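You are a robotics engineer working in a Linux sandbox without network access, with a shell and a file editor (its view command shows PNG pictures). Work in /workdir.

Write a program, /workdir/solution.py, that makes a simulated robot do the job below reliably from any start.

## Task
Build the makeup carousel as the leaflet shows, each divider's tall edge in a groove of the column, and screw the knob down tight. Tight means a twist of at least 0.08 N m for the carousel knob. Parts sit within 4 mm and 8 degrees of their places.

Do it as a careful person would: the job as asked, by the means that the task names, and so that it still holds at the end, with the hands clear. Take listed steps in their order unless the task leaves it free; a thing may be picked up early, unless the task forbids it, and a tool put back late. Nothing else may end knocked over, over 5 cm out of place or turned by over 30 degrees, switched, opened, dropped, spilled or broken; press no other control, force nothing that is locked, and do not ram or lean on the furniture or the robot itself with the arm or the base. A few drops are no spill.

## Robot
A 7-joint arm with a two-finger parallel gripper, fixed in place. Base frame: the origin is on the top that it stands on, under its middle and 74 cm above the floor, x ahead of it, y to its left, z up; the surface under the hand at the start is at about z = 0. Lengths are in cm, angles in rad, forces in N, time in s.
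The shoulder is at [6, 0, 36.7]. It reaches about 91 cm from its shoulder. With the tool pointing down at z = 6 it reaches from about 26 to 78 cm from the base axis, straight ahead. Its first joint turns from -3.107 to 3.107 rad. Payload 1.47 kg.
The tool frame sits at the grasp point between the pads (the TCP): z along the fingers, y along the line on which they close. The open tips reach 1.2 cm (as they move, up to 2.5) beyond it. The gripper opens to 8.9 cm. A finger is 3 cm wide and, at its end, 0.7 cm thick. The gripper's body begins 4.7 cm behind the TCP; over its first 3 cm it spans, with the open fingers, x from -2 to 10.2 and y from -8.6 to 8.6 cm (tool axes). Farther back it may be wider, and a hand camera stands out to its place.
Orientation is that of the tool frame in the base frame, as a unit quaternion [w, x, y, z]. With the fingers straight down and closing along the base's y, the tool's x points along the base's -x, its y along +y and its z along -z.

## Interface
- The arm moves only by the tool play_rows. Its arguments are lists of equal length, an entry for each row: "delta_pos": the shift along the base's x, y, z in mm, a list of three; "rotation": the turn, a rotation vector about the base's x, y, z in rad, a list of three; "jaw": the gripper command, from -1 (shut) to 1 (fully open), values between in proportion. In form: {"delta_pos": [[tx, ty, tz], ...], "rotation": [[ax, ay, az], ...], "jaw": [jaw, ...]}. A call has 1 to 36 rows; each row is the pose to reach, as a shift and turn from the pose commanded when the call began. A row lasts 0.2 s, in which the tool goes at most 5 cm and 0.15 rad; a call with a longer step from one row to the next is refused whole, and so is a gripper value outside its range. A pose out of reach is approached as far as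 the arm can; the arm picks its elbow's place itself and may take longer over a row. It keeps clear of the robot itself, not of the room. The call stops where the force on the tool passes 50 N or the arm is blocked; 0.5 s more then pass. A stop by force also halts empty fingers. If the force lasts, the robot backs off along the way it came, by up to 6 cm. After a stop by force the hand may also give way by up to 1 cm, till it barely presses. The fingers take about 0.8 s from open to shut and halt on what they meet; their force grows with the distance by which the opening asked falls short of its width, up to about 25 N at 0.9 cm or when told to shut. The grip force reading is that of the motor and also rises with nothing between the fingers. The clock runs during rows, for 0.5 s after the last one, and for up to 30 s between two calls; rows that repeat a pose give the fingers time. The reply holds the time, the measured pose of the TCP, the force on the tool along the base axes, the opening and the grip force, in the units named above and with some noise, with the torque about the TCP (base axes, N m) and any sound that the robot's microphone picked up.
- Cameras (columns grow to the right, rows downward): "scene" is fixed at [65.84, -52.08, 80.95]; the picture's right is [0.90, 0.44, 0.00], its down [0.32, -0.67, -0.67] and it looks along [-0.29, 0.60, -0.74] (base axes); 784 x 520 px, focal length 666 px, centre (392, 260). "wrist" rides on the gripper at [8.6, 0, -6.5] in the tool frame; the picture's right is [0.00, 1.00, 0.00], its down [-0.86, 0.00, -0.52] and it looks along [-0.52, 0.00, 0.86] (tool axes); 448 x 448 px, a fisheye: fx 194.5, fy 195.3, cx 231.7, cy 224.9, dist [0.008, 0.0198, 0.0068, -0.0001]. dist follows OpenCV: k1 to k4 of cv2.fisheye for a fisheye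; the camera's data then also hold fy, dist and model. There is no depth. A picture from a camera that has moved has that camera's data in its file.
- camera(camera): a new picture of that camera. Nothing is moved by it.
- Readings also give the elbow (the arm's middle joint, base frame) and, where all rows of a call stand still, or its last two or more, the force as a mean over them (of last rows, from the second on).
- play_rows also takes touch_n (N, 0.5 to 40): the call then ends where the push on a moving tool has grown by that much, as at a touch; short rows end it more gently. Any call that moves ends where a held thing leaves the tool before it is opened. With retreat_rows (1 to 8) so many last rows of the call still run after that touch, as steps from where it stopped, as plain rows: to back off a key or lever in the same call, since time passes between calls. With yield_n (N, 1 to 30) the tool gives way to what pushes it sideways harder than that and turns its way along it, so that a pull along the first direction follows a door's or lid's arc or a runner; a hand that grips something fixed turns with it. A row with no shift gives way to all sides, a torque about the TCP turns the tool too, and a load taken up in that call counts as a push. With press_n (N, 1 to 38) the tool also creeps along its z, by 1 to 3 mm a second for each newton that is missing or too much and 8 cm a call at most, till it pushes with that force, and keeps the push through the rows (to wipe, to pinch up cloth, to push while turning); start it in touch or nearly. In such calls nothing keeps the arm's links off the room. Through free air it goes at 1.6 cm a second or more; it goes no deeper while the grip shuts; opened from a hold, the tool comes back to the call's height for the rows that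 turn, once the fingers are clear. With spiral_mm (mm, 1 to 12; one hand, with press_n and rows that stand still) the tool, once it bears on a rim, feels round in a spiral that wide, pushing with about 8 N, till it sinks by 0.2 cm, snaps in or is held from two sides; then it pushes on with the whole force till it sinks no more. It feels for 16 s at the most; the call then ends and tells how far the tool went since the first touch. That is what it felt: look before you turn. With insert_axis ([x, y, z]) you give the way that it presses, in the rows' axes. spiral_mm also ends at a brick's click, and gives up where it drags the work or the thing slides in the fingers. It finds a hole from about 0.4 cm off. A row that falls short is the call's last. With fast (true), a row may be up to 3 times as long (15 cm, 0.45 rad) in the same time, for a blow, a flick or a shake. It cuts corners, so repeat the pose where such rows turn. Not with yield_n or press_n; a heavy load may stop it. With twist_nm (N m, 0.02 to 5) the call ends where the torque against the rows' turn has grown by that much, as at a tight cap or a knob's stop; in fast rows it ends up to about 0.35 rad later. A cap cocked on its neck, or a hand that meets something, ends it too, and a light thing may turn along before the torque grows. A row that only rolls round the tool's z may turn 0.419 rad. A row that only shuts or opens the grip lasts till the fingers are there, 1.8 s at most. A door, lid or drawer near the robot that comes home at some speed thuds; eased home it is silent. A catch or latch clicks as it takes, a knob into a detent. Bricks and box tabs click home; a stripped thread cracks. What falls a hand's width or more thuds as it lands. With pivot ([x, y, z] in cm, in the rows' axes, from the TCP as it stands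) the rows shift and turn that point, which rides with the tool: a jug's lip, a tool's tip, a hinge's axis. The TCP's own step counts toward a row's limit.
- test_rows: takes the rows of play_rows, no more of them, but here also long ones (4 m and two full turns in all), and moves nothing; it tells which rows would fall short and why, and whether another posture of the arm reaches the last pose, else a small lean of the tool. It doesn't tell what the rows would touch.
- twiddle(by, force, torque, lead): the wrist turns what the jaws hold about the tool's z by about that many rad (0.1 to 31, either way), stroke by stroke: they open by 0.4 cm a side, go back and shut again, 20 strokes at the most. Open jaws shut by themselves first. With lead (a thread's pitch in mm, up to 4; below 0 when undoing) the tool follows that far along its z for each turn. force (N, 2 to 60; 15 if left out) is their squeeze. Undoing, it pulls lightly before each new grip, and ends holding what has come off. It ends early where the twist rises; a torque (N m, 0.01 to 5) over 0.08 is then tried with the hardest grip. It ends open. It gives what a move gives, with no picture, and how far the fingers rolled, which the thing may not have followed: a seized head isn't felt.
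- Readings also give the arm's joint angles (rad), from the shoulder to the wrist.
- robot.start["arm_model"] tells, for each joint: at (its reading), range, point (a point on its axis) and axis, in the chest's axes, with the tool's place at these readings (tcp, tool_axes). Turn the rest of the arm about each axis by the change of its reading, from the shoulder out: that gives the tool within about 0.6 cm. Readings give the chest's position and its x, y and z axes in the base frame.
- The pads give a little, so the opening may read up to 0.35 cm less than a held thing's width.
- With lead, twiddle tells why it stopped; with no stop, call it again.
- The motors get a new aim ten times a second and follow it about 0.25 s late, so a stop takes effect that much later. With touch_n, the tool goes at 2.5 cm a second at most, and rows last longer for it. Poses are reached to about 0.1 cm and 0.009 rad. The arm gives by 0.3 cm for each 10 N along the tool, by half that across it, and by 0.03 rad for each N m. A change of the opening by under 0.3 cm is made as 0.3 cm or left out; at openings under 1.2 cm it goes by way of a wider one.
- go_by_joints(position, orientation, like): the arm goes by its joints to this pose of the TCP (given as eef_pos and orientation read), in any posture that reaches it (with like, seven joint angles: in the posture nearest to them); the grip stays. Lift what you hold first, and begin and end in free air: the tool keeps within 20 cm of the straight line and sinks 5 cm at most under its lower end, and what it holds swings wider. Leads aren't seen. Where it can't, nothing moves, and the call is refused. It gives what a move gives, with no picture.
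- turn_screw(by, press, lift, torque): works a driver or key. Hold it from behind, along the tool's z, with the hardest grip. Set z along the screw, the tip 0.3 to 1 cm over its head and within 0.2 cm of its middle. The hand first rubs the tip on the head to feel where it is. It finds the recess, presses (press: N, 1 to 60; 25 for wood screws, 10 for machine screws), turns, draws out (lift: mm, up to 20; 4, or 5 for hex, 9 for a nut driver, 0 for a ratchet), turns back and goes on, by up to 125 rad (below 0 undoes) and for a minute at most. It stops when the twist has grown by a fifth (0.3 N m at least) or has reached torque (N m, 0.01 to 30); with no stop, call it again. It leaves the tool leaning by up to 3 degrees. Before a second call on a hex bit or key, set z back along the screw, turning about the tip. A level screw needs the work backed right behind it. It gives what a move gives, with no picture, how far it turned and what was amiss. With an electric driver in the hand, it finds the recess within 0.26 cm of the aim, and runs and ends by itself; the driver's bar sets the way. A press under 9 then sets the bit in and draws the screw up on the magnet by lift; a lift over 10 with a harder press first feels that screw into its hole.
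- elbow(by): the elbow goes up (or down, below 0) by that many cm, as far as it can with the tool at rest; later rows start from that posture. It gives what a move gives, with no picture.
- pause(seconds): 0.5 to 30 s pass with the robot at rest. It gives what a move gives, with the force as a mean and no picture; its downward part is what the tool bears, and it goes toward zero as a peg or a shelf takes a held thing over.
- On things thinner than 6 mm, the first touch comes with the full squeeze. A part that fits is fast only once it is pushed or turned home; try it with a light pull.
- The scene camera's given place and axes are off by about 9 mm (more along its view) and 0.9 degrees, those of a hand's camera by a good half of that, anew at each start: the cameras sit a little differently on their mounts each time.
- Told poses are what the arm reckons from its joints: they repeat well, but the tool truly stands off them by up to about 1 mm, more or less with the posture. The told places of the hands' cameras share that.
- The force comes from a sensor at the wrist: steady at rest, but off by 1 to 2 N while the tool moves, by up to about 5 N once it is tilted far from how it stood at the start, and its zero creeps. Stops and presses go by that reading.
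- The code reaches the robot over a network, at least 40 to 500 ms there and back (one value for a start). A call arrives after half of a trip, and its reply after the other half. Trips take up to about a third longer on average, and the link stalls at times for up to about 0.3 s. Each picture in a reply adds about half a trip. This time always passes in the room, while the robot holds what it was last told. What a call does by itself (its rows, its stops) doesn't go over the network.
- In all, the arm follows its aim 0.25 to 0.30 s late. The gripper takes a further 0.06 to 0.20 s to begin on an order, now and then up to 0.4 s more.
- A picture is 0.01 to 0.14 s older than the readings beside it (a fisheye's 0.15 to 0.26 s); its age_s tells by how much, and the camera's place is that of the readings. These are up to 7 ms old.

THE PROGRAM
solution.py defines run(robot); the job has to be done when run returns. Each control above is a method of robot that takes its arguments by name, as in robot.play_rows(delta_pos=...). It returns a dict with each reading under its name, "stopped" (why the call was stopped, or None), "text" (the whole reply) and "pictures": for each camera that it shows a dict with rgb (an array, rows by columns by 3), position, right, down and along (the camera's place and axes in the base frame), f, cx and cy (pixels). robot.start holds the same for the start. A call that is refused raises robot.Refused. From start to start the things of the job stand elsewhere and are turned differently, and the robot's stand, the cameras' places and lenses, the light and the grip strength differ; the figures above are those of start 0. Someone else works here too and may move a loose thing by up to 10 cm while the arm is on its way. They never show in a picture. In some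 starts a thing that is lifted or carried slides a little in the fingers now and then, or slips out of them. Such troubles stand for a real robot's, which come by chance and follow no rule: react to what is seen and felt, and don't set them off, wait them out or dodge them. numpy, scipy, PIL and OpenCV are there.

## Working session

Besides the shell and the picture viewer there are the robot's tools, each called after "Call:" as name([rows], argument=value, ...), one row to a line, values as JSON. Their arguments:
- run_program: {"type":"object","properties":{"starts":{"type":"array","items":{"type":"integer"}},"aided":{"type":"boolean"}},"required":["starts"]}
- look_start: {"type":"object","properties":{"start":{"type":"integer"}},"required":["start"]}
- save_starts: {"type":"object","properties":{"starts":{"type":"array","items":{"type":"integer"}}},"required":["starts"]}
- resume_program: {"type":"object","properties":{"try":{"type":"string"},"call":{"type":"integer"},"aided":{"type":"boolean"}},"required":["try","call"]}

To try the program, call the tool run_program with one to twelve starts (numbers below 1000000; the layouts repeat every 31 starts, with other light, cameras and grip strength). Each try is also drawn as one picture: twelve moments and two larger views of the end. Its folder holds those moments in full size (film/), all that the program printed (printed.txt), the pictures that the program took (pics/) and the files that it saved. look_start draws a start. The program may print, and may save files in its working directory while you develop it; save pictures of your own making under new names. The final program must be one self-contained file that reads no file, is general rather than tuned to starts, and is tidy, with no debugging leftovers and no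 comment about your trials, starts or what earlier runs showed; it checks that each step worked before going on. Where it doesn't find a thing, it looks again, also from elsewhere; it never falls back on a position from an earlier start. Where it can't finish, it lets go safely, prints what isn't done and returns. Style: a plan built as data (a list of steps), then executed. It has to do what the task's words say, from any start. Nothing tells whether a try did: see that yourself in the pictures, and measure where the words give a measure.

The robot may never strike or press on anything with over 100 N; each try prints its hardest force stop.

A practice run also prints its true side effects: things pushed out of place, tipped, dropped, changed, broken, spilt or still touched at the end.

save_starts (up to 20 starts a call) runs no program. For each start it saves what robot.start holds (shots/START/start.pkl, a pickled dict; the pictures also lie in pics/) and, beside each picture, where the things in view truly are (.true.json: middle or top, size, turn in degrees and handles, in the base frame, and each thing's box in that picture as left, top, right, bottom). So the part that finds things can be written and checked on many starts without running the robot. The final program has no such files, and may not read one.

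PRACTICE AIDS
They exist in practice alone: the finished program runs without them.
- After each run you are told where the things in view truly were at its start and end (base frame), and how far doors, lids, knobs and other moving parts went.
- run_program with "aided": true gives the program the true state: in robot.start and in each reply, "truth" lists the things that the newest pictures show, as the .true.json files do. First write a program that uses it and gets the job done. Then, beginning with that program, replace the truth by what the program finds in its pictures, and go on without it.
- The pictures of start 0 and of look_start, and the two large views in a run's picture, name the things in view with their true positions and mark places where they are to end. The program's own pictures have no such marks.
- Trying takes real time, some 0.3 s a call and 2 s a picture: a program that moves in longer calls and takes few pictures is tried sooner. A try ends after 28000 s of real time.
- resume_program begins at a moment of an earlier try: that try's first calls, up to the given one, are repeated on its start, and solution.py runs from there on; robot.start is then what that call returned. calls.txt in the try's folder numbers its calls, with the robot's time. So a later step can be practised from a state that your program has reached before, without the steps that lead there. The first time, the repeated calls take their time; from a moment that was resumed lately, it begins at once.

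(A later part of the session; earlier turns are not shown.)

```bash
cd /workdir && cat src/f_arm.py src/g_room.py src/h_job.py
```

```text
# ---------------------------------------------------------------- the arm

WRIST_LENGTH, WRIST_OFFSET, WRIST_REACH = 24.7, 7.6, 64.2
NEAREST_WRIST = 21.5    # from the shoulder's axis
MAX_TWIST = 2.9         # of the tool's x from the direction away from the base


def twist_of(tool):
    return wrap(tool.yaw - bearing(tool.p))


def overreach(tool):
    """How far a pose lies outside the arm's range: above 0 too far out, below 0 too near."""
    to_shoulder = SHOULDER - (tool.p - WRIST_LENGTH * tool.R[:, 2])
    along = to_shoulder @ tool.R[:, 2]
    across = np.linalg.norm(to_shoulder - along * tool.R[:, 2]) - WRIST_OFFSET
    return max(np.hypot(along, across) - WRIST_REACH, 0) + min(flat(to_shoulder) - NEAREST_WRIST, 0)


def within_reach(tool):
    for _ in range(4):
        tool = tool.shifted(-overreach(tool) * heading(bearing(tool.p)))
    return tool


def blend(start, goal, share):
    return Pose(start.p + share * (goal.p - start.p), turn(share * turn_between(start.R, goal.R)) @ start.R)


def eased(distance, angle, step):
    """Shares of a way, one for each row, that start and end gently."""
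    count = int(np.ceil(1.6 * max(distance / step, angle / 0.135, 0.6)))
    return (1 - np.cos(np.pi * np.arange(1, count + 1) / count)) / 2


def line(start, goal, step):
    angle = np.linalg.norm(turn_between(start.R, goal.R))
    return [blend(start, goal, share) for share in eased(np.linalg.norm(goal.p - start.p), angle, step)]


def crossing(start, goal, height, step):
    """A level way from over one pose to over another that keeps the last joint within its range."""
    twists = np.array([twist_of(start), twist_of(goal)])
    leans = [Pose(axes=turn(-UP * pose.yaw) @ pose.R) for pose in (start, goal)]
    nearest = min(flat(start.p - SHOULDER), flat(goal.p - SHOULDER), 30)
    swing = abs(twists[1] - twists[0]) + 1.3 * abs(wrap(bearing(goal.p) - bearing(start.p)))
    swing += np.linalg.norm(turn_between(leans[0].R, leans[1].R))
    poses = []
    for share in [0, *eased(1.2 * flat(goal.p - start.p), swing, step)]:
        point = start.p + share * (goal.p - start.p)
        point += heading(bearing(point)) * max(nearest - flat(point - SHOULDER), 0)
        axes = turn(UP * (bearing(point) + np.interp(share, [0, 1], twists))) @ blend(*leans, share).R
        poses.append(within_reach(Pose(point, axes).at_height(height)))
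    return poses


class Arm:
    """The robot's controls in terms of poses. Rows count from the commanded pose, which is tracked."""

    def __init__(self, robot):
        self.robot = robot
        self.reading = robot.start
        self.aim = self.pose
        self.jaw = 1.0
        self.mount = np.zeros(6)
        self.told_camera = self.pose.inverse() @ self.view(robot.start).told

    @property
    def pose(self):
        w, x, y, z = self.reading["orientation"]
        return Pose(self.reading["eef_pos"], Rotation.from_quat([x, y, z, w]).as_matrix())

    @property
    def width(self):
        return self.reading["width"]

    @property
    def force(self):
        return np.array(self.reading["wrist_force"])

    @property
    def camera(self):
        """Where the camera sits in the tool's frame."""
        return self.told_camera.nudged(self.mount).p

    def look(self):
        self.play([self.aim])
        return self.view(self.robot.camera(camera="wrist"))

    def view(self, reply):
        return View(reply["pictures"]["wrist"], self.pose, self.width, self.mount)

    def play(self, poses, **options):
        """Runs through the poses, one a row; tells whether the tool got to the last one."""
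        while poses:
            turns = [turn_between(self.aim.R, pose.R) for pose in poses[:36]]
            turns = list(itertools.takewhile(lambda vector: np.linalg.norm(vector) < 3, turns))
            batch, poses = poses[:len(turns)], poses[len(turns):]
            self.reading = self.robot.play_rows(
                delta_pos=[(10 * (pose.p - self.aim.p)).tolist() for pose in batch],
                rotation=[vector.tolist() for vector in turns], jaw=[self.jaw] * len(batch), **options)
            self.aim = batch[-1]
            if self.reading["stopped"] or np.linalg.norm(self.pose.p - self.aim.p) > 1:
                self.aim = self.pose
                if "left the tool" in (self.reading["stopped"] or ""):
                    raise Slipped("it slipped out of the fingers")
                return False
        return True

    def move(self, goal, step=3.0):
        if not self.play(line(self.aim, goal, step)):
            raise Trouble(f"the arm was stopped ({self.reading['stopped']})")

    def feel(self, shift, force, step=0.4):
        """Goes straight on until it meets that force; tells whether it did."""
        start, goal = self.aim, self.aim.shifted(shift)
        count = int(np.ceil(np.linalg.norm(shift) / step))
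        if self.play([blend(start, goal, (row + 1) / count) for row in range(count)], touch_n=force):
            return False
        on_line = blend(start, goal, (self.pose.p - start.p) @ shift / (shift @ shift))
        if np.linalg.norm(on_line.p - self.pose.p) < 0.3:
            self.aim = on_line
        return True

    def settle(self, point, target, axes, tolerance=0.025):
        """Brings a point of the tool's frame over a target more exactly than one move does."""
        goal = Pose(target - axes @ point, axes)
        self.move(goal, 1.5)
        for _ in range(8):
            error = (target - self.pose(point)) * [1, 1, 0]
            if flat(error) < tolerance:
                return
            goal = goal.shifted(0.4 * error)
            self.play([goal.shifted(0.3 * UP), goal])

    def open_to(self, width):
        self.jaw = float(np.clip(width / 4.45 - 1, -1, 1))
        self.play([self.aim])

    def raise_elbow(self):
        """Brings an elbow that has wandered sideways back over the line to the tool."""
        if abs((self.reading["elbow"] - SHOULDER) @ heading(bearing(self.pose.p) + np.pi / 2)) > 10:
            self.reading = self.robot.elbow(by=30)
            note("elbow", self.reading["elbow"], np.round(self.pose.p - self.aim.p, 2))  #dev
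            self.aim = self.pose

    def jump(self, goal):
        """Goes by the joints, ending with the elbow straight over the line to the tool."""
        x, y, z, w = Rotation.from_matrix(goal.R).as_quat()
        self.reading = self.robot.go_by_joints(position=goal.p.tolist(), orientation=[w, x, y, z],
                                               like=[bearing(goal.p), 0, 0, 2, 0, 1.2, -twist_of(goal)])
        self.aim = self.pose


# ---------------------------------------------------------------- what stands where

@dataclass(eq=False)
class Thing:
    part: Part
    pose: Pose

    @property
    def middle(self):
        return self.pose(self.part.middle)

    def gap(self, points):
        local = self.pose.inverse()(points)
        if self.part.radius:
            return cylinder_gap(local, self.part.corners[:, 0].max(), self.part.height)
        return box_gap(local, self.part.corners.min(0), self.part.corners.max(0))


def outside(excess):
    return np.linalg.norm(np.maximum(excess, 0), axis=-1) + np.minimum(excess.max(-1), 0)


def box_gap(points, low, high):
    return outside(np.maximum(low - points, points - high))


def cylinder_gap(points, radius, height):
    return outside(np.c_[np.hypot(points[:, 0], points[:, 1]) - radius, abs(points[:, 2] - height / 2) - height / 2])


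class Room:
    """The things that the hand has to keep clear of."""

    def __init__(self):
        self.leaflet = None
        self.foot = None
        self.loose = []
        self.built = []     # with poses relative to the foot

    def carousel(self):
        return [Thing(FOOT, self.foot)] + [Thing(thing.part, self.foot @ thing.pose) for thing in self.built]

    def clearance(self, points, without=()):
        gaps = [box_gap(points, [-14.3, -13.3, 6.8], [14.3, 22.3, 10.2]),
                cylinder_gap(points - [6, 0, 0], 8, 45)]
        if self.leaflet is not None:
            behind, beside, height = self.leaflet.inverse()(points).T
            gaps.append(outside(np.c_[0.45 * height - 0.89 * behind, abs(beside) - 21, height - 26.5]))
            gaps.append(21 - behind)
        if self.foot is not None and FOOT not in without:
            gaps.append(cylinder_gap(points - self.foot.p, 0.8, ROD_TIP.height))
            gaps += [thing.gap(points) for thing in self.carousel()]
        gaps += [thing.gap(points) for thing in self.loose if thing not in without]
        return np.min(gaps)

    def has_space_for(self, part, pose):
        """Rules out drawings on the leaflet, and pieces of the robot or of other things."""
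        others = [thing for thing in self.loose if thing.part is part] + [FOOT] * (part is FOOT)
        return self.clearance(pose([part.middle]), others) > (0.3 if part.colour == "pink" else 1.0)


# ---------------------------------------------------------------- looking and handling

SURVEY_HEIGHT, SIGHT_HEIGHT = 40.0, 18.5
CLEAR_HEIGHT = ROD_TIP.height + 1.6     # whatever travels stays above this
PAD = 1.4                               # from the TCP to the middle of the pads


@dataclass
class Grip:
    """How a part is taken: where the pads' middle goes, the opening before and the width after."""
    offset: float
    height: float
    opening: float
    width: float


GRIPS = {
    LARGE_DISH: Grip(9.35, 1.7, 2.4, 0.44),
    COLUMN: Grip(0.0, 8.1, 6.4, 3.96),
    DIVIDER: Grip(3.6, 7.7, 2.2, 0.40),
    SMALL_DISH: Grip(5.95, 1.7, 2.4, 0.56),
    KNOB: Grip(0.0, 2.3, 5.4, 2.96),
}


def grasp_pose(thing, yaw, side, pitch):
    grip, axes = GRIPS[thing.part], pointing_down(yaw, pitch)
    across = thing.pose.R[:, 0] if thing.part is DIVIDER else side * axes[:, 1]
    pads = thing.pose.p + grip.offset * across + UP * (grip.height + 1.5 * abs(np.sin(pitch)) * (grip.height < 2))
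    return Pose(pads - PAD * axes[:, 2], axes)


class Worker:
    """Finds, takes and carries things."""

    def __init__(self, robot):
        self.arm = Arm(robot)
        self.room = Room()
        self.held = None    # with its pose in the tool's frame
        scene = robot.start["pictures"]["scene"]
        self.workplace = scene["position"] - np.array(scene["along"]) * scene["position"][2] / scene["along"][2]

    # -- moving

    def body(self):
        points = hand_points(self.arm.width)
        return points if self.held is None else np.vstack([points, self.held.pose(self.held.part.corners)])

    def travel(self, goal):
        """Up, across at the lowest height that is clear, and down to the goal."""
        arm, goal, body = self.arm, within_reach(goal), self.body()
        step = 4.0 if self.held is None else 3.0
        for _ in range(3):
            lowest = max(pose.p[2] + max(CLEAR_HEIGHT - pose(body)[:, 2].min(), 0) for pose in (arm.aim, goal))
            for height in np.arange(lowest, max(lowest + 1, 46), 2.5):
                way = crossing(arm.aim, goal, height, step)
                if min(self.room.clearance(pose(body)) for pose in way) > 1.2:
                    break
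            across = arm.play(line(arm.aim, way[0], step) + way)
            if arm.reading["stopped"]:
                break
            arm.raise_elbow()
            if across and (way[-1].p[2] < goal.p[2] + 0.1 or arm.play(line(arm.aim, goal, step))):
                return
        raise Trouble(f"the arm was stopped on its way ({arm.reading['stopped']})")

    def free_pose(self, pose):
        """The pose, brought within reach and raised until the hand is clear there."""
        body = self.body()
        while self.room.clearance(within_reach(pose)(body)) < 1.2 and pose.p[2] < SURVEY_HEIGHT:
            pose = pose.shifted(UP)
        return within_reach(pose)

    def sight_pose(self, point, axes, height):
        """The tool's pose with the camera straight over the point."""
        return self.free_pose(Pose(point - axes @ self.arm.camera, axes).at_height(height))

    def look_from(self, pose):
        self.travel(pose)
        return self.arm.look()

    # -- finding

    def twists(self):
        return np.array([2.1, 0, -2.1]) * np.copysign(1, twist_of(self.arm.aim))

    def station(self, point, height):
        away = np.clip(flat(point - SHOULDER), 34, 50 if self.room.leaflet is None else 64)
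        return (SHOULDER + away * heading(bearing(point))) * [1, 1, 0] + UP * height

    def survey(self, point, height=SURVEY_HEIGHT):
        """Three views from round a point."""
        centre = self.station(point, height)
        yaws = bearing(centre) + self.twists()
        return [self.look_from(self.free_pose(Pose(centre + 4 * heading(yaw), pointing_down(yaw)))) for yaw in yaws]

    def stations(self):
        """Places from which to look over the table, the likeliest first."""
        centre = self.station(self.workplace, 0)
        outward, sideways = heading(bearing(centre)), heading(bearing(centre) + np.pi / 2)
        return [centre + 18 * shift for shift in (0, sideways - outward / 2, -sideways - outward / 2, outward)]

    def spot(self, views, part, span=55, base=0.0):
        """Poses at which these views show the part loose on the table."""
        centre = np.mean([view.tool.p for view in views], axis=0)
        guesses = divider_guesses(views, centre, span) if part is DIVIDER else round_guesses(views, part, centre, span, base)
        return [pose for pose in best_matches(views, part, guesses) if self.room.has_space_for(part, pose)]

    def take_stock(self, views, parts):
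        """Brings the list of loose things up to date for those of the parts that the views show."""
        for part in parts:
            poses = self.spot_dividers(views) if part is DIVIDER else self.spot(views, part)[:1]
            if poses:
                self.room.loose = [thing for thing in self.room.loose if thing.part is not part]
                self.room.loose += [Thing(part, pose) for pose in poses]

    def spot_dividers(self, views):
        """From afar they merge into one pink patch, so each patch gets a survey of its own."""
        centre = np.mean([view.tool.p for view in views], axis=0)
        patches = sorted(blobs(views, DIVIDER, centre, 55, 5.0), key=lambda blob: -blob[2])
        points = [np.r_[middle, 0] for middle, _, _ in patches]
        points = [point for point in points if self.room.has_space_for(DIVIDER, Pose(point))]
        if not points:
            return []
        near = np.mean([point for point in points if flat(point - points[0]) < 13], axis=0)
        return self.spot(self.survey(near, 26), DIVIDER, 25)

    def get_bearings(self):
        """Finds the leaflet and the foot, calibrates the camera over the foot and finds the other parts."""
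        arm, room = self.arm, self.room
        arm.move(arm.aim.at_height(SURVEY_HEIGHT), 4)
        first = self.station(self.workplace, SURVEY_HEIGHT)
        self.travel(Pose(first, turn(UP * (bearing(first) - bearing(arm.aim.p))) @ arm.aim.R))
        yaw = bearing(first) + self.twists()[0]
        arm.jump(Pose(first + 4 * heading(yaw), pointing_down(yaw)))
        for station in self.stations():
            views = self.survey(station)
            room.leaflet = room.leaflet or find_leaflet(views, station, 60)
            feet = self.spot(views, FOOT)
            if feet and self.calibrate(views, feet[0]):
                break
        else:
            raise Trouble("the foot was not found")
        for station in [None, room.foot.p, *self.stations()[1:]]:
            missing = self.missing()
            if missing:
                self.take_stock(views if station is None else self.survey(station), missing)
        note("stock", [(t.part.name, np.round(t.middle, 1).tolist()) for t in room.loose])  #dev

    def missing(self):
        known = [thing.part for thing in self.room.loose + self.room.built]
        return [part for part in GRIPS if known.count(part) < (3 if part is DIVIDER else 1)]

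    def calibrate(self, views, foot):
        """Works out the camera's mount from the foot, its rod and the dishes; tells whether all agrees."""
        arm, room = self.arm, self.room
        room.foot = foot
        marks = [(FOOT, foot)] + [(part, pose) for part in (LARGE_DISH, SMALL_DISH) for pose in self.spot(views, part)[:1]]
        twists = self.twists()
        axes = [pointing_down(bearing(foot.p) + twist) for twist in twists]
        middling = [self.look_from(self.sight_pose(foot.p - 5 * axes[0][:, 0], axes[0], 30)),
                    self.look_from(self.sight_pose(foot.p + 3 * axes[0][:, 0], axes[0], 21))]
        seen = views + middling
        arm.mount, (room.foot, *_), share = calibrate(seen, [(*mark, seen) for mark in marks], arm.mount, (14, 8, 4, 2, 1.5), 0.3)
        note("rough", np.round(arm.mount, 3), share)  #dev
        close = [self.look_from(self.sight_pose(room.foot.p, each, SIGHT_HEIGHT)) for each in axes]
        marks = [(FOOT, room.foot, middling + close), (ROD_TIP, room.foot, close)]
        arm.mount, (room.foot, tip), share = calibrate(seen + close, marks, arm.mount, (3, 2, 1.5), 1.0)
        note("fine", np.round(arm.mount, 3), share, np.round(room.foot.p, 2), np.round(tip.p, 2))  #dev
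        views += middling
        return share > 0.7 and min(likeness([view], FOOT, room.foot) for view in close) > 0.6

    def examine(self, view, thing):
        """The thing's exact pose from a view from above, or None if it isn't there any more."""
        pose = fit_outline([view], thing.part, thing.pose)
        note("examine", thing.part.name, np.round(pose.p - thing.pose.p, 2), round(likeness([view], thing.part, pose), 2))  #dev
        if likeness([view], thing.part, pose) < 0.5:
            return None
        if thing.part is DIVIDER:
            return pose
        exact, share = fit_column(view, pose) if thing.part is COLUMN else fit_rim(view, thing.part, pose)
        note("   exact", np.round(exact.p, 2), np.round(exact.p - pose.p, 2), round(share, 2))  #dev
        return exact if share > 0.6 else None

    def search(self, part):
        """Looks for a part anew: first round where it was last seen, then all over the table."""
        last = [thing.middle for thing in self.room.loose if thing.part is part]
        self.room.loose = [thing for thing in self.room.loose if thing.part is not part]
        for station in last[:1] + self.stations():
            self.take_stock(self.survey(station, 34), [part])
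            if any(thing.part is part for thing in self.room.loose):
                return
        raise Trouble(f"the {part.name} was not found")

    # -- taking

    def choose_grasp(self, thing):
        """(yaw, side, pitch) of the grasp that is within reach and leaves the hand the most room."""
        hand = hand_points(GRIPS[thing.part].opening)
        yaws = [thing.pose.yaw + np.pi] if thing.part is DIVIDER else bearing(thing.pose.p) + np.linspace(-2.6, 2.6, 27)
        sides = (1, -1) if thing.part.colour == "white" else (1,)
        best = (0.2, None)
        for pitches in ((0,), (-0.15, 0.15), (-0.3, 0.3), (-0.45, 0.45)):
            for choice in itertools.product(yaws, sides, pitches):
                tool = grasp_pose(thing, *choice)
                if abs(twist_of(tool)) < MAX_TWIST and not overreach(tool) and not overreach(tool.shifted(4 * UP)):
                    room = min(self.room.clearance(tool.shifted(rise * UP)(hand), [thing]) for rise in (0, 4, 8))
                    score = min(room, 3) - 0.1 * abs(twist_of(tool)) - 3 * abs(choice[2])
                    best = max(best, (score, choice), key=lambda pair: pair[0])
            if best[0] > 1:
                break
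        note("grasp", thing.part.name, best)  #dev
        if best[1] is None:
            raise Trouble(f"there is no way to take the {thing.part.name}")
        return best[1]

    def take(self, part):
        """Finds the part, makes sure of its place from right above, grips it and lifts it."""
        arm, room, grip = self.arm, self.room, GRIPS[part]
        if not any(thing.part is part for thing in room.loose):
            self.search(part)
        thing = min((thing for thing in room.loose if thing.part is part), key=lambda thing: flat(thing.middle - SHOULDER))
        yaw, side, pitch = self.choose_grasp(thing)
        arm.open_to(grip.opening)
        pose = self.examine(self.look_from(self.sight_pose(thing.middle, pointing_down(yaw, pitch), SIGHT_HEIGHT)), thing)
        if pose is None:
            self.search(part)
            raise Trouble(f"the {part.name} was no longer where it had been")
        thing.pose = pose
        tool = grasp_pose(thing, pose.yaw + np.pi if part is DIVIDER else yaw, side, pitch)
        above = tool.shifted(UP * (part.height + 3.2 - grip.height))
        view = self.look_from(above)
        again = fit_outline([view], part, pose)
        note("hover", np.round(again.p - pose.p, 2), round(likeness([view], part, pose), 2))  #dev
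        if flat(again.p - pose.p) > 0.4 or likeness([view], part, pose) < 0.35:
            raise Trouble(f"the {part.name} has moved")
        if arm.feel(tool.p - arm.aim.p, 4):
            raise Trouble(f"the fingers met something on the way to the {part.name}")
        arm.open_to(0)
        note("gripped", arm.width, np.round(arm.pose.p - tool.p, 2))  #dev
        if abs(arm.width - grip.width) > 0.22:
            raise Trouble(f"the fingers did not close on the {part.name}")
        room.loose.remove(thing)
        self.held = Thing(part, arm.pose.inverse() @ Pose(pose.p + tool.R[:, 1] * ((arm.pose.p - tool.p) @ tool.R[:, 1]), pose.R))
        arm.move(arm.aim.shifted(2.2 * UP), 0.6)
        self.draw_out()

    def draw_out(self):
        """Moves a part that lay under something sideways until the way up is free."""
        start, body = self.arm.aim, self.body()
        for distance, angle in itertools.product(np.arange(0, 14, 1.5), np.arange(0, 2 * np.pi, np.pi / 8)):
            goal = start.shifted(distance * heading(angle))
            rising = min(self.room.clearance(goal.shifted(rise * UP)(body)) for rise in range(2, 12, 2))
            if rising > min(1.2, 0.8 + distance) and not overreach(goal) and (
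                    not distance or min(self.room.clearance(pose(body)) for pose in line(start, goal, 2)) > 0.3):
                note("draw out", distance, angle)  #dev
                return self.arm.move(goal, 1.5) if distance else None

    def check_grip(self):
        if abs(self.arm.width - GRIPS[self.held.part].width) > 0.25:
            raise Slipped("it slipped out of the fingers")

    def release(self):
        """Opens the fingers and draws them up, clear of the part."""
        self.arm.open_to(GRIPS[self.held.part].opening)
        self.held = None
        self.arm.move(self.arm.aim.shifted(4 * UP), 1.5)
```

```bash
cd /workdir && cat src/i_build.py; cat build.py lib.py devlog.py x2.py show.py pv.py
```

```text
# ---------------------------------------------------------------- building

SEATS = {LARGE_DISH: 1.8, COLUMN: 2.2, DIVIDER: 2.2, SMALL_DISH: 12.2, KNOB: 13.8}    # heights of undersides
KNOB_TIGHT = 13.05
HOLE_TOP = {LARGE_DISH: 0.4, SMALL_DISH: 0.8}
GROOVE_ENTRY, GROOVE_BOTTOM = 1.25, 0.85    # distances of a divider's tall edge from the rod


class Builder(Worker):
    """Puts the parts on the carousel."""

    def built(self, part):
        return [thing for thing in self.room.built if thing.part is part]

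    def see_carousel(self, view):
        """Updates the carousel's place from a view from above; tells whether it is there."""
        room = self.room
        disc = [thing for thing in room.carousel() if thing.part.radius > 5][-1]
        pose, share = fit_rim(view, disc.part, fit_outline([view], disc.part, disc.pose))
        note("carousel", disc.part.name, np.round(pose.p - disc.pose.p, 2), round(share, 2), round(likeness([view], disc.part, pose), 2))  #dev
        if share < 0.6 or likeness([view], disc.part, pose) < 0.3:
            return False
        room.foot = Pose(pose.p * [1, 1, 0])
        tip, share = fit_rim(view, ROD_TIP, room.foot)  #dev
        note("   tip", np.round(tip.p - room.foot.p, 2), round(share, 2))  #dev
        if self.built(COLUMN) and not self.built(SMALL_DISH):
            column = self.built(COLUMN)[0]
            pose, share = fit_column(view, room.foot @ column.pose)
            note("   column", np.round(pose.p - room.foot.p, 2), round(np.degrees(wrap(pose.yaw - column.pose.yaw)), 1), round(share, 2))  #dev
            if share < 0.6:
                return False
            room.foot = Pose(pose.p * [1, 1, 0])
            spin = Pose.upright(0, 0, 0, pose.yaw - column.pose.yaw)
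            for thing in room.built:
                thing.pose = spin @ thing.pose
        return True

    def see_held(self, view):
        """Updates the held part's place in the hand."""
        self.check_grip()
        part, held = self.held.part, self.held.pose
        if part in HOLE_TOP:
            hole = held([0, 0, HOLE_TOP[part]])
            ray = find_hole(view, view.tool(hole))
            if ray is None:
                raise Trouble(f"the hole of the {part.name} is not to be seen")
            eye, ray = view.tool.inverse()(view.camera.p), ray @ view.tool.R
            self.held.pose = held.shifted(eye + ray * (hole[1] - eye[1]) / ray[1] - hole)
        note("held", part.name, np.round(self.held.pose.p, 2), np.round(self.held.pose.p - held.p, 2))  #dev

    def choose_seat(self, yaws, offset=0.0):
        """Of the given directions of the held part on the carousel, the one that suits the arm best."""
        def score(yaw):
            seat = Pose.upright(*self.room.foot.p[:2], SEATS[self.held.part], yaw) @ Pose([offset, 0, 0])
            tools = [seat.at_height(z) @ self.held.pose.inverse() for z in (seat.p[2], 8, CLEAR_HEIGHT) if z >= seat.p[2]]
            room = min(self.room.clearance(tool(hand), [FOOT]) for tool in tools)
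            twist = abs(twist_of(tools[0]))
            return min(room, 4) - 0.3 * twist - 10 * (twist > MAX_TWIST) - 10 * max(abs(overreach(tool)) for tool in tools)

        hand = hand_points(GRIPS[self.held.part].opening)
        return max(yaws, key=score)

    def bring_to_carousel(self, yaw):
        """Carries the held part, turned that way, to beside the rod, and looks at both."""
        tool = Pose.upright(0, 0, CLEAR_HEIGHT + 0.1, yaw) @ self.held.pose.inverse()
        view = self.look_from(self.sight_pose(self.room.foot.p, tool.R, tool.p[2]))
        self.see_held(view)
        if not self.see_carousel(view):
            raise Trouble("the carousel is no longer where it was")

    def held_height(self):
        return self.arm.pose(self.held.pose.p)[2]

    def lower(self, height, hanging, step=0.4):
        """Lowers the held part along its guide, easing off sideways loads, until it is borne or that low."""
        arm = self.arm
        for _ in range(8):
            if self.held_height() < height + 0.1 or not arm.feel(-UP * (self.held_height() - height), 6, step):
                return
            arm.play([arm.aim])
            load = arm.force - hanging
            note("   load", round(self.held_height(), 2), np.round(load, 1))  #dev
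            if load[2] > max(2, flat(load)):
                return
            arm.play([arm.aim.shifted(load * [0.03, 0.03, 0])])

    def thread_on(self, part):
        """Puts a round part over the rod and lowers it onto its seat."""
        arm, room = self.arm, self.room
        self.take(part)
        toward_base = bearing(room.foot.p) + np.pi
        turns = np.add.outer(GROOVES, [0, -0.3, 0.3]).ravel() if part is COLUMN else np.arange(0, 2 * np.pi, 0.2)
        yaw = self.choose_seat(toward_base + turns)
        self.bring_to_carousel(yaw)
        axes = turn(UP * yaw) @ self.held.pose.R.T
        self.travel(Pose(room.foot.p + UP * CLEAR_HEIGHT - axes @ self.held.pose.p, axes))
        self.see_held(arm.look())
        for radius, angle in [(0, 0)] + [(0.17, a) for a in np.arange(6) * np.pi / 3] + [(0.33, a) for a in np.arange(10) * np.pi / 5]:
            arm.settle(self.held.pose.p, room.foot.p + radius * heading(angle) + UP * (ROD_TIP.height + 0.6), axes)
            hanging = arm.force
            arm.feel(-UP * min(1.8, self.held_height() - SEATS[part] + 0.5), 3.5, 0.12)
            self.check_grip()
            note("entry", radius, round(self.held_height(), 2))  #dev
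            if self.held_height() < ROD_TIP.height - 0.35:
                break
        else:
            raise Trouble(f"the {part.name} does not go onto the rod")
        if self.held_height() > SEATS[part] + 0.3:
            self.lower(SEATS[part] - 0.4, hanging)
        note("seat", round(self.held_height(), 2), np.round(arm.force - hanging, 1))  #dev
        if self.held_height() > SEATS[part] + 0.4:
            raise Trouble(f"the {part.name} did not go down to its seat")
        room.built.append(Thing(part, Pose.upright(0, 0, SEATS[part], yaw)))
        self.release()

    def slot_in(self, part):
        """Slides a divider down a free groove of the column, tall edge first."""
        arm, room = self.arm, self.room
        self.take(part)
        column = self.built(COLUMN)[0]
        free = [angle for angle in GROOVES
                if all(abs(wrap(column.pose.yaw + angle - thing.pose.yaw)) > 1 for thing in self.built(DIVIDER))]
        groove = self.choose_seat(column.pose.yaw + np.array(free), GROOVE_BOTTOM) - column.pose.yaw
        self.bring_to_carousel(column.pose.yaw + groove)
        top = SEATS[COLUMN] + COLUMN.height
        for beside in (None, 0, 0.08, -0.08, 0.16, -0.16):
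            yaw = column.pose.yaw + groove
            axes = turn(UP * yaw) @ self.held.pose.R.T
            entry = Pose.upright(*room.foot.p[:2], top + 0.7, yaw)([GROOVE_ENTRY, beside or 0, 0])
            if beside is None:
                arm.move(Pose(entry - axes @ self.held.pose.p, axes), 1.5)
                view = arm.look()
                self.see_held(view)
                if not self.see_carousel(view):
                    raise Trouble("the carousel is no longer where it was")
                continue
            arm.settle(self.held.pose.p, entry, axes)
            arm.feel(-UP * 1.6, 4, 0.12)
            self.check_grip()
            note("entry", beside, round(self.held_height(), 2))  #dev
            if self.held_height() < top - 0.5:
                break
        else:
            raise Trouble("the divider does not go into the groove")
        arm.feel(-UP * (self.held_height() - 5.2), 4)
        note("down", round(self.held_height(), 2))  #dev
        arm.feel(-heading(yaw) * 0.8, 2, 0.04)
        note("pushed", round(flat(arm.pose(self.held.pose.p) - room.foot.p), 2))  #dev
        arm.feel(-UP * (self.held_height() - SEATS[part] + 0.6), 4, 0.2)
        note("seat", round(self.held_height(), 2))  #dev
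        if abs(self.held_height() - SEATS[part]) > 0.4:
            raise Trouble("the divider did not go down to its seat")
        room.built.append(Thing(part, Pose.upright(0, 0, SEATS[part], yaw) @ Pose([GROOVE_BOTTOM, 0, 0])))
        self.release()

    def screw_down(self, part):
        arm, room = self.arm, self.room
        axes = pointing_down(bearing(room.foot.p))
        view = self.look_from(self.sight_pose(room.foot.p, axes, 22))
        self.see_carousel(view)
        tool = Pose(room.foot.p + UP * (SEATS[KNOB] + 3.7), axes)
        self.travel(tool.shifted(4 * UP))
        arm.feel(-4 * UP, 4)
        for _ in range(5):
            arm.reading = arm.robot.twiddle(by=20, force=15, torque=0.15, lead=1.25)
            arm.aim = arm.pose
            note("twiddle", arm.reading["eef_pos"], arm.reading["stopped"])  #dev
            if arm.reading["stopped"]:
                break
        arm.jaw = 0.2
        arm.move(arm.aim.shifted(8 * UP))


PLAN = [
    ("put the large dish over the rod", Builder.thread_on, LARGE_DISH),
    ("put the column over the rod", Builder.thread_on, COLUMN),
    ("put the first divider in a groove", Builder.slot_in, DIVIDER),
    ("put the second divider in a groove", Builder.slot_in, DIVIDER),
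    ("put the third divider in a groove", Builder.slot_in, DIVIDER),
    ("put the small dish over the rod", Builder.thread_on, SMALL_DISH),
    ("set the knob on the rod", Builder.thread_on, KNOB),
    ("screw the knob down tight", Builder.screw_down, KNOB),
]


def run(robot):
    builder = Builder(robot)
    builder.get_bearings()
    for title, action, part in PLAN:
        for attempt in range(6):
            try:
                note("STEP", title)  #dev
                action(builder, part)
                break
            except Trouble as trouble:
                print(f"{title}: {trouble}")
                note("TROUBLE", trouble)  #dev
                if builder.held and not isinstance(trouble, Slipped):
                    builder.arm.look()
                    return
                if builder.held:
                    builder.room.loose.append(Thing(part, Pose(builder.arm.pose(builder.held.pose.p) * [1, 1, 0])))
                    builder.held = None
                    builder.arm.look()
                    builder.arm.open_to(5)
                    builder.search(part)
                    continue
                builder.arm.open_to(GRIPS[part].opening)
                builder.arm.move(builder.arm.aim.shifted(3 * UP))
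        else:
            return
import glob,sys,re
src='\n'.join(open(f).read().rstrip('\n')+'\n' for f in sorted(glob.glob('/workdir/src/*.py')))
if 'final' in sys.argv:
    src='\n'.join(l for l in src.split('\n') if not l.endswith('#dev'))
else:
    src+='\n\nimport sys; sys.path.insert(0,"/workdir")\nfrom devlog import note, wrap_run\nimport devlog\n'
    if len(sys.argv)>1: src+=open(sys.argv[1]).read()
    src+='\nrun=wrap_run(run)\n'
open('/workdir/solution.py','w').write(src); compile(src,'solution.py','exec'); print(src.count('\n'),'lines')
from data import *; from mont import mont
import glob as _g
for _f in sorted(_g.glob('/workdir/src/*.py')): exec(compile(open(_f).read(),_f,'exec'))
from dev import q2R
def toolof(r): return Pose(r['eef_pos'],q2R(r['orientation']))
def views(L,tags,mount=np.zeros(6)):
    return [View(r['pictures']['wrist'],toolof(r['last']),r['last']['width'],mount) for t,r in L if t in tags]
def tpose(t,part):
    y=np.radians(t['yaw']); P=Pose.upright(*t['centre'][:2],t['foot_top_z'][0],y)
    if part is DIVIDER: P=P@Pose([-4.1,0,0])
    return P
def draw(v,items,scale=2,img=None):
    im=cv2.resize((v.rgb if img is None else np.dstack([img*255]*3)).astype(np.uint8)[...,::-1],None,fx=scale,fy=scale,interpolation=cv2.INTER_CUBIC)
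    for P in items:
        for u in v.pixels(P): cv2.circle(im,tuple(np.round(((u+.5)*scale-.5)*16).astype(int).tolist()),12,(0,255,0),-1,cv2.LINE_AA,4)
    return im
import re as _re
class Run:
    def __init__(s,name):
        s.name=name; s.L=pickle.load(open(f'/workdir/runs/{name}/log.pkl','rb')); s.notes=open(f'/workdir/runs/{name}/notes.txt').read().split('\n')
        m=[l for l in s.notes if '] fine [' in l]
        s.mount=np.array(m[-1].split('fine [')[1].split(']')[0].split(),float) if m else np.zeros(6)
    def view(s,i):
        r=s.L[i][2]; p=dict(r['pictures']['wrist']); p['rgb']=cv2.imdecode(p['rgb'],1)
        return View(p,toolof(r['last']),r['last']['width'],s.mount)
    def calls(s,text): return [int(l[1:].split()[0]) for l in s.notes if text in l]
    def truth(s,i,name,near=None):
        T=[t for t in s.L[i][2].get('truth',[]) if name.split()[-1] in t['name'] and name.split()[0] in t['name']]
        if near is None: return T
        return min(T,key=lambda t:np.linalg.norm(np.array(t['centre'])-near)) if T else None
"""dev-time wrapper: logs every call and the program's notes"""
import pickle, cv2, numpy as np, traceback
LOG=[]; TXT=[]; STATE={'t':0,'n':0,'pic':0}
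def note(*a):
    TXT.append(f"[{STATE['n']} t{STATE['t']:.0f} p{STATE['pic']}] "+' '.join(str(x) for x in a).replace('np.float64',''))
def pack(r):
    r=dict(r)
    if r.get('pictures'): r['pictures']={c:{**k,'rgb':cv2.imencode('.png',k['rgb'])[1]} for c,k in r['pictures'].items()}
    return r
class Proxy:
    def __init__(s,robot): s._r=robot; s.start=robot.start; s.Refused=robot.Refused; s.last=robot.start; LOG.append(('start',{},pack(robot.start)))
    def __getattr__(s,name):
        def f(**k):
            try: r=getattr(s._r,name)(**k)
            except Exception as e: note('REFUSED',name,e); raise
            STATE['n']+=1
            q=pack(r)
            if name=='camera':
                q['last']={a:b for a,b in s.last.items() if a not in('pictures','truth')}; STATE['pic']+=1
            elif 'time_s' in r:
                s.last=r; STATE['t']=r['time_s']
                odd=[l for l in r['text'].split('\n') if l.split(':')[0] not in ('time_s','eef_pos','orientation','wrist_force','moment','width','grasp_force','joint angles','elbow','chest position','chest axes',"joints allow a turn about the tool's z of",'mean force') and 'changed by as much as' not in l]
                if odd: note('   <<',name,' | '.join(odd)[:260])
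            LOG.append((name,k,q)); return r
        return f
def wrap_run(run):
    def logged(robot):
        try: run(Proxy(robot))
        except Exception: note('CRASH',traceback.format_exc()); print('CRASH')
        finally:
            pickle.dump(LOG,open('log.pkl','wb')); open('notes.txt','w').write('\n'.join(TXT)+'\n')
    return logged
_see=Builder.see_held
def true_held(self):
    part=self.held.part; exp=self.arm.pose(self.held.pose(part.middle))
    T=[t for t in devlog.LOG[-1][2].get('truth',[]) if part.name.split()[-1] in t['name'] and part.name.split()[0] in t['name']]
    if not T: return None,None
    t=min(T,key=lambda t:np.linalg.norm(t['centre']-exp)); return t,(t['centre']-exp)@self.arm.pose.R
def see(self,view):
    self.check_grip()
    t,d=true_held(self)
    if t: note('TRUEHELD',self.held.part.name,np.round(d,2),'h',round(t['foot_top_z'][1]-t['foot_top_z'][0],1),'tilt',t['tilt'],'w',self.arm.width)
    if self.held.part in HOLE_TOP: return _see(self,view)
    if t and np.linalg.norm(d)>0.3: self.held.pose=self.held.pose.shifted(d*[1,0,1])
Builder.see_held=see
_search=Builder.search
def search(self,part):
    try: _search(self,part)
    finally:
        for n,k,r in devlog.LOG[::-1]:
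            T=[t for t in r.get('truth',[]) if part.name.split()[-1] in t['name'] and part.name.split()[0] in t['name']]
            if T: note('RESTING',[(t['centre'],t['tilt'],t['foot_top_z']) for t in T]); break
Builder.search=search
import pickle,numpy as np,sys
L=pickle.load(open(f'runs/{sys.argv[1]}/log.pkl','rb'))
a,b=int(sys.argv[2]),int(sys.argv[3])
for i,(n,k,r) in enumerate(L):
    if a<=i<=b:
        if n=='camera':
            if len(sys.argv)>4: print(i,'camera',[(t['name'][-8:],t['centre'],t.get('foot_top_z')) for t in r.get('truth',[]) if sys.argv[4] in t['name']])
        else: print(i,n[:4],len(k.get('jaw',[])),{x:y for x,y in k.items() if x not in('delta_pos','rotation','jaw')} or '',r['eef_pos'],r['width'],'F',r['wrist_force'],'M',r['moment'],(r['stopped'] or '')[:150],r.get('heard',''))
"""pv.py out cols scale run:call[:crop] ... -> montage of logged wrist pictures"""
import sys,pickle,cv2,numpy as np
def pic(run,i,cam='wrist'):
    L=pickle.load(open(f'/workdir/runs/{run}/log.pkl','rb'))
    return cv2.imdecode(L[i][2]['pictures'][cam]['rgb'],1)[...,::-1]
if __name__=='__main__':
    cols,scale=int(sys.argv[1]),float(sys.argv[2]); ims=[]
    for a in sys.argv[3:]:
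        p=a.split(':'); im=pic(p[0],int(p[1]))
        if len(p)>2: x0,y0,x1,y1=map(int,p[2].split(',')); im=im[y0:y1,x0:x1]
        ims.append(cv2.resize(im,None,fx=scale,fy=scale,interpolation=cv2.INTER_CUBIC))
    while len(ims)%cols: ims.append(ims[0]*0)
    cv2.imwrite('/workdir/tmp/o.png',np.vstack([np.hstack(ims[i:i+cols]) for i in range(0,len(ims),cols)]))
```

```bash
cd /workdir; ls runs | tr '\n' ' '; cat data.py dev.py | head -80; nproc; free -g
```

```text
003_start0 004_start0 005_start0 006_start0 007_start0 008_start0 009_start0 010_start0 011_start0 012_start0 013_start0 014_start1 014_start10 014_start11 014_start12 014_start2 014_start3 014_start4 014_start5 014_start6 014_start7 014_start8 014_start9 015_start13 015_start14 015_start15 015_start16 015_start17 015_start18 015_start19 015_start20 015_start21 016_start0 016_start22 016_start23 016_start24 016_start25 016_start26 016_start27 016_start28 016_start29 016_start30 017_start1 018_start1 018_start2 018_start3 018_start4 018_start5 018_start7 019_start3 020_start1 020_start10 020_start11 020_start12 020_start2 020_start3 020_start4 020_start5 020_start7 020_start9 import pickle,glob,numpy as np
def survey(s):
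    f=[g for r in ('014','015','016') for g in glob.glob(f'/workdir/runs/{r}_start{s}/log.pkl')][0]
    return pickle.load(open(f,'rb'))
def true(L):
    T={}
    for t,r in L:
        for x in r.get('truth',[]):
            T[(x['name'].replace('carousel ','').split()[0],tuple(x['centre']))]=x
    o={}
    for (n,c),x in T.items(): o.setdefault(n,[]).append(x)
    return o
import numpy as np, pickle, json, glob, cv2
from scipy.spatial.transform import Rotation as Rot
def q2R(q): return Rot.from_quat([q[1],q[2],q[3],q[0]]).as_matrix()
def R2q(R):
    q=Rot.from_matrix(R).as_quat(); return [float(q[3]),float(q[0]),float(q[1]),float(q[2])]
def down(psi,tilt=0,roll=0):
    x=np.array([np.cos(psi),np.sin(psi),0]); z=np.array([0,0,-1.]); R=np.c_[x,np.cross(z,x),z]
    return R@Rot.from_rotvec([0,tilt,0]).as_matrix()@Rot.from_rotvec([roll,0,0]).as_matrix()
def truth(r):
    T={}
    for t in r['truth']: T.setdefault(t['name'].replace('carousel ','').split()[0],[]).append(t)
    return T
class X:
    def __init__(s,robot):
        s.robot=robot; s.r=robot.start; s.log=[('start',robot.start)]
    @property
    def p(s): return np.array(s.r['eef_pos'])
    @property
    def R(s): return q2R(s.r['orientation'])
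    def show(s,tag=''):
        r=s.r; print(tag,r['time_s'],r['eef_pos'],r['orientation'],'F',r['wrist_force'],'M',r['moment'],'w',r['width'],r['grasp_force'],'STOP' if r['stopped'] else '', [l[:60] for l in r['text'].split('\n') if l.split(':')[0] not in ('time_s','eef_pos','orientation','wrist_force','moment','width','grasp_force','joint angles','elbow','chest position','chest axes',"joints allow a turn about the tool's z of")] or '')
    def call(s,name,**k):
        s.r=getattr(s.robot,name)(**k); s.log.append((name,s.r)); return s.r
    def go(s,p,R,**k):
        return s.call('go_by_joints',position=[float(v) for v in p],orientation=R2q(R),**k)
    jaw=1
    def rel(s,dp,rv=(0,0,0),step=3.,jaw=None,hold=0,**k):
        if jaw is not None: s.jaw=jaw
        dp=np.array(dp,float); rv=np.array(rv,float)
        n=max(1,int(np.ceil(max(np.linalg.norm(dp)/step,np.linalg.norm(rv)/.14))))
        f=[min(1,(i+1)/n) for i in range(n+hold)]
        return s.call('play_rows',delta_pos=[(dp*10*a).tolist() for a in f],rotation=[(rv*a).tolist() for a in f],jaw=[float(s.jaw)]*len(f),**k)
    def to(s,p,R=None,**k):
        R=s.R if R is None else R
        return s.rel(np.array(p)-s.p,Rot.from_matrix(R@s.R.T).as_rotvec(),**k)
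    def pic(s,tag,cam='wrist'):
        r=s.robot.camera(camera=cam); r['last']={k:v for k,v in s.r.items() if k!='pictures'}; s.log.append((tag,r)); return r
    def save(s): pickle.dump(s.log,open('log.pkl','wb'))
def load(run):
    return pickle.load(open(glob.glob(f'/workdir/runs/{int(run):03d}_*/log.pkl')[0],'rb'))
def pics(run,cam='wrist'):
    return [(t,r) for t,r in load(run) if cam in r.get('pictures',{})]
def settle(x,pt,target,R,tol=.025,n=8):
    """bring tool-frame point pt to target (xy), orientation R"""
    x.to(np.array(target)-R@pt,R)
    for i in range(n):
        e=np.array(target)-(x.p+x.R@pt)
        if np.hypot(*e[:2])<tol: break
        d=e*(.8 if i==0 else .4)
        x.call('play_rows',delta_pos=[(d*10+[0,0,3]).tolist(),(d*10).tolist()],rotation=[[0,0,0]]*2,jaw=[float(x.jaw)]*2)
    print('settle',i,np.round(e,3))
def tru(r,*names):
    for k,v in truth(r).items():
        if k in names:
            for t in v: print('   T',k,t['centre'],t['yaw'],t['tilt'],t['foot_top_z'])
2
               total        used        free      shared  buff/cache   available
Mem:               3           0           3           0           0           3
Swap:              0           0           0
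```

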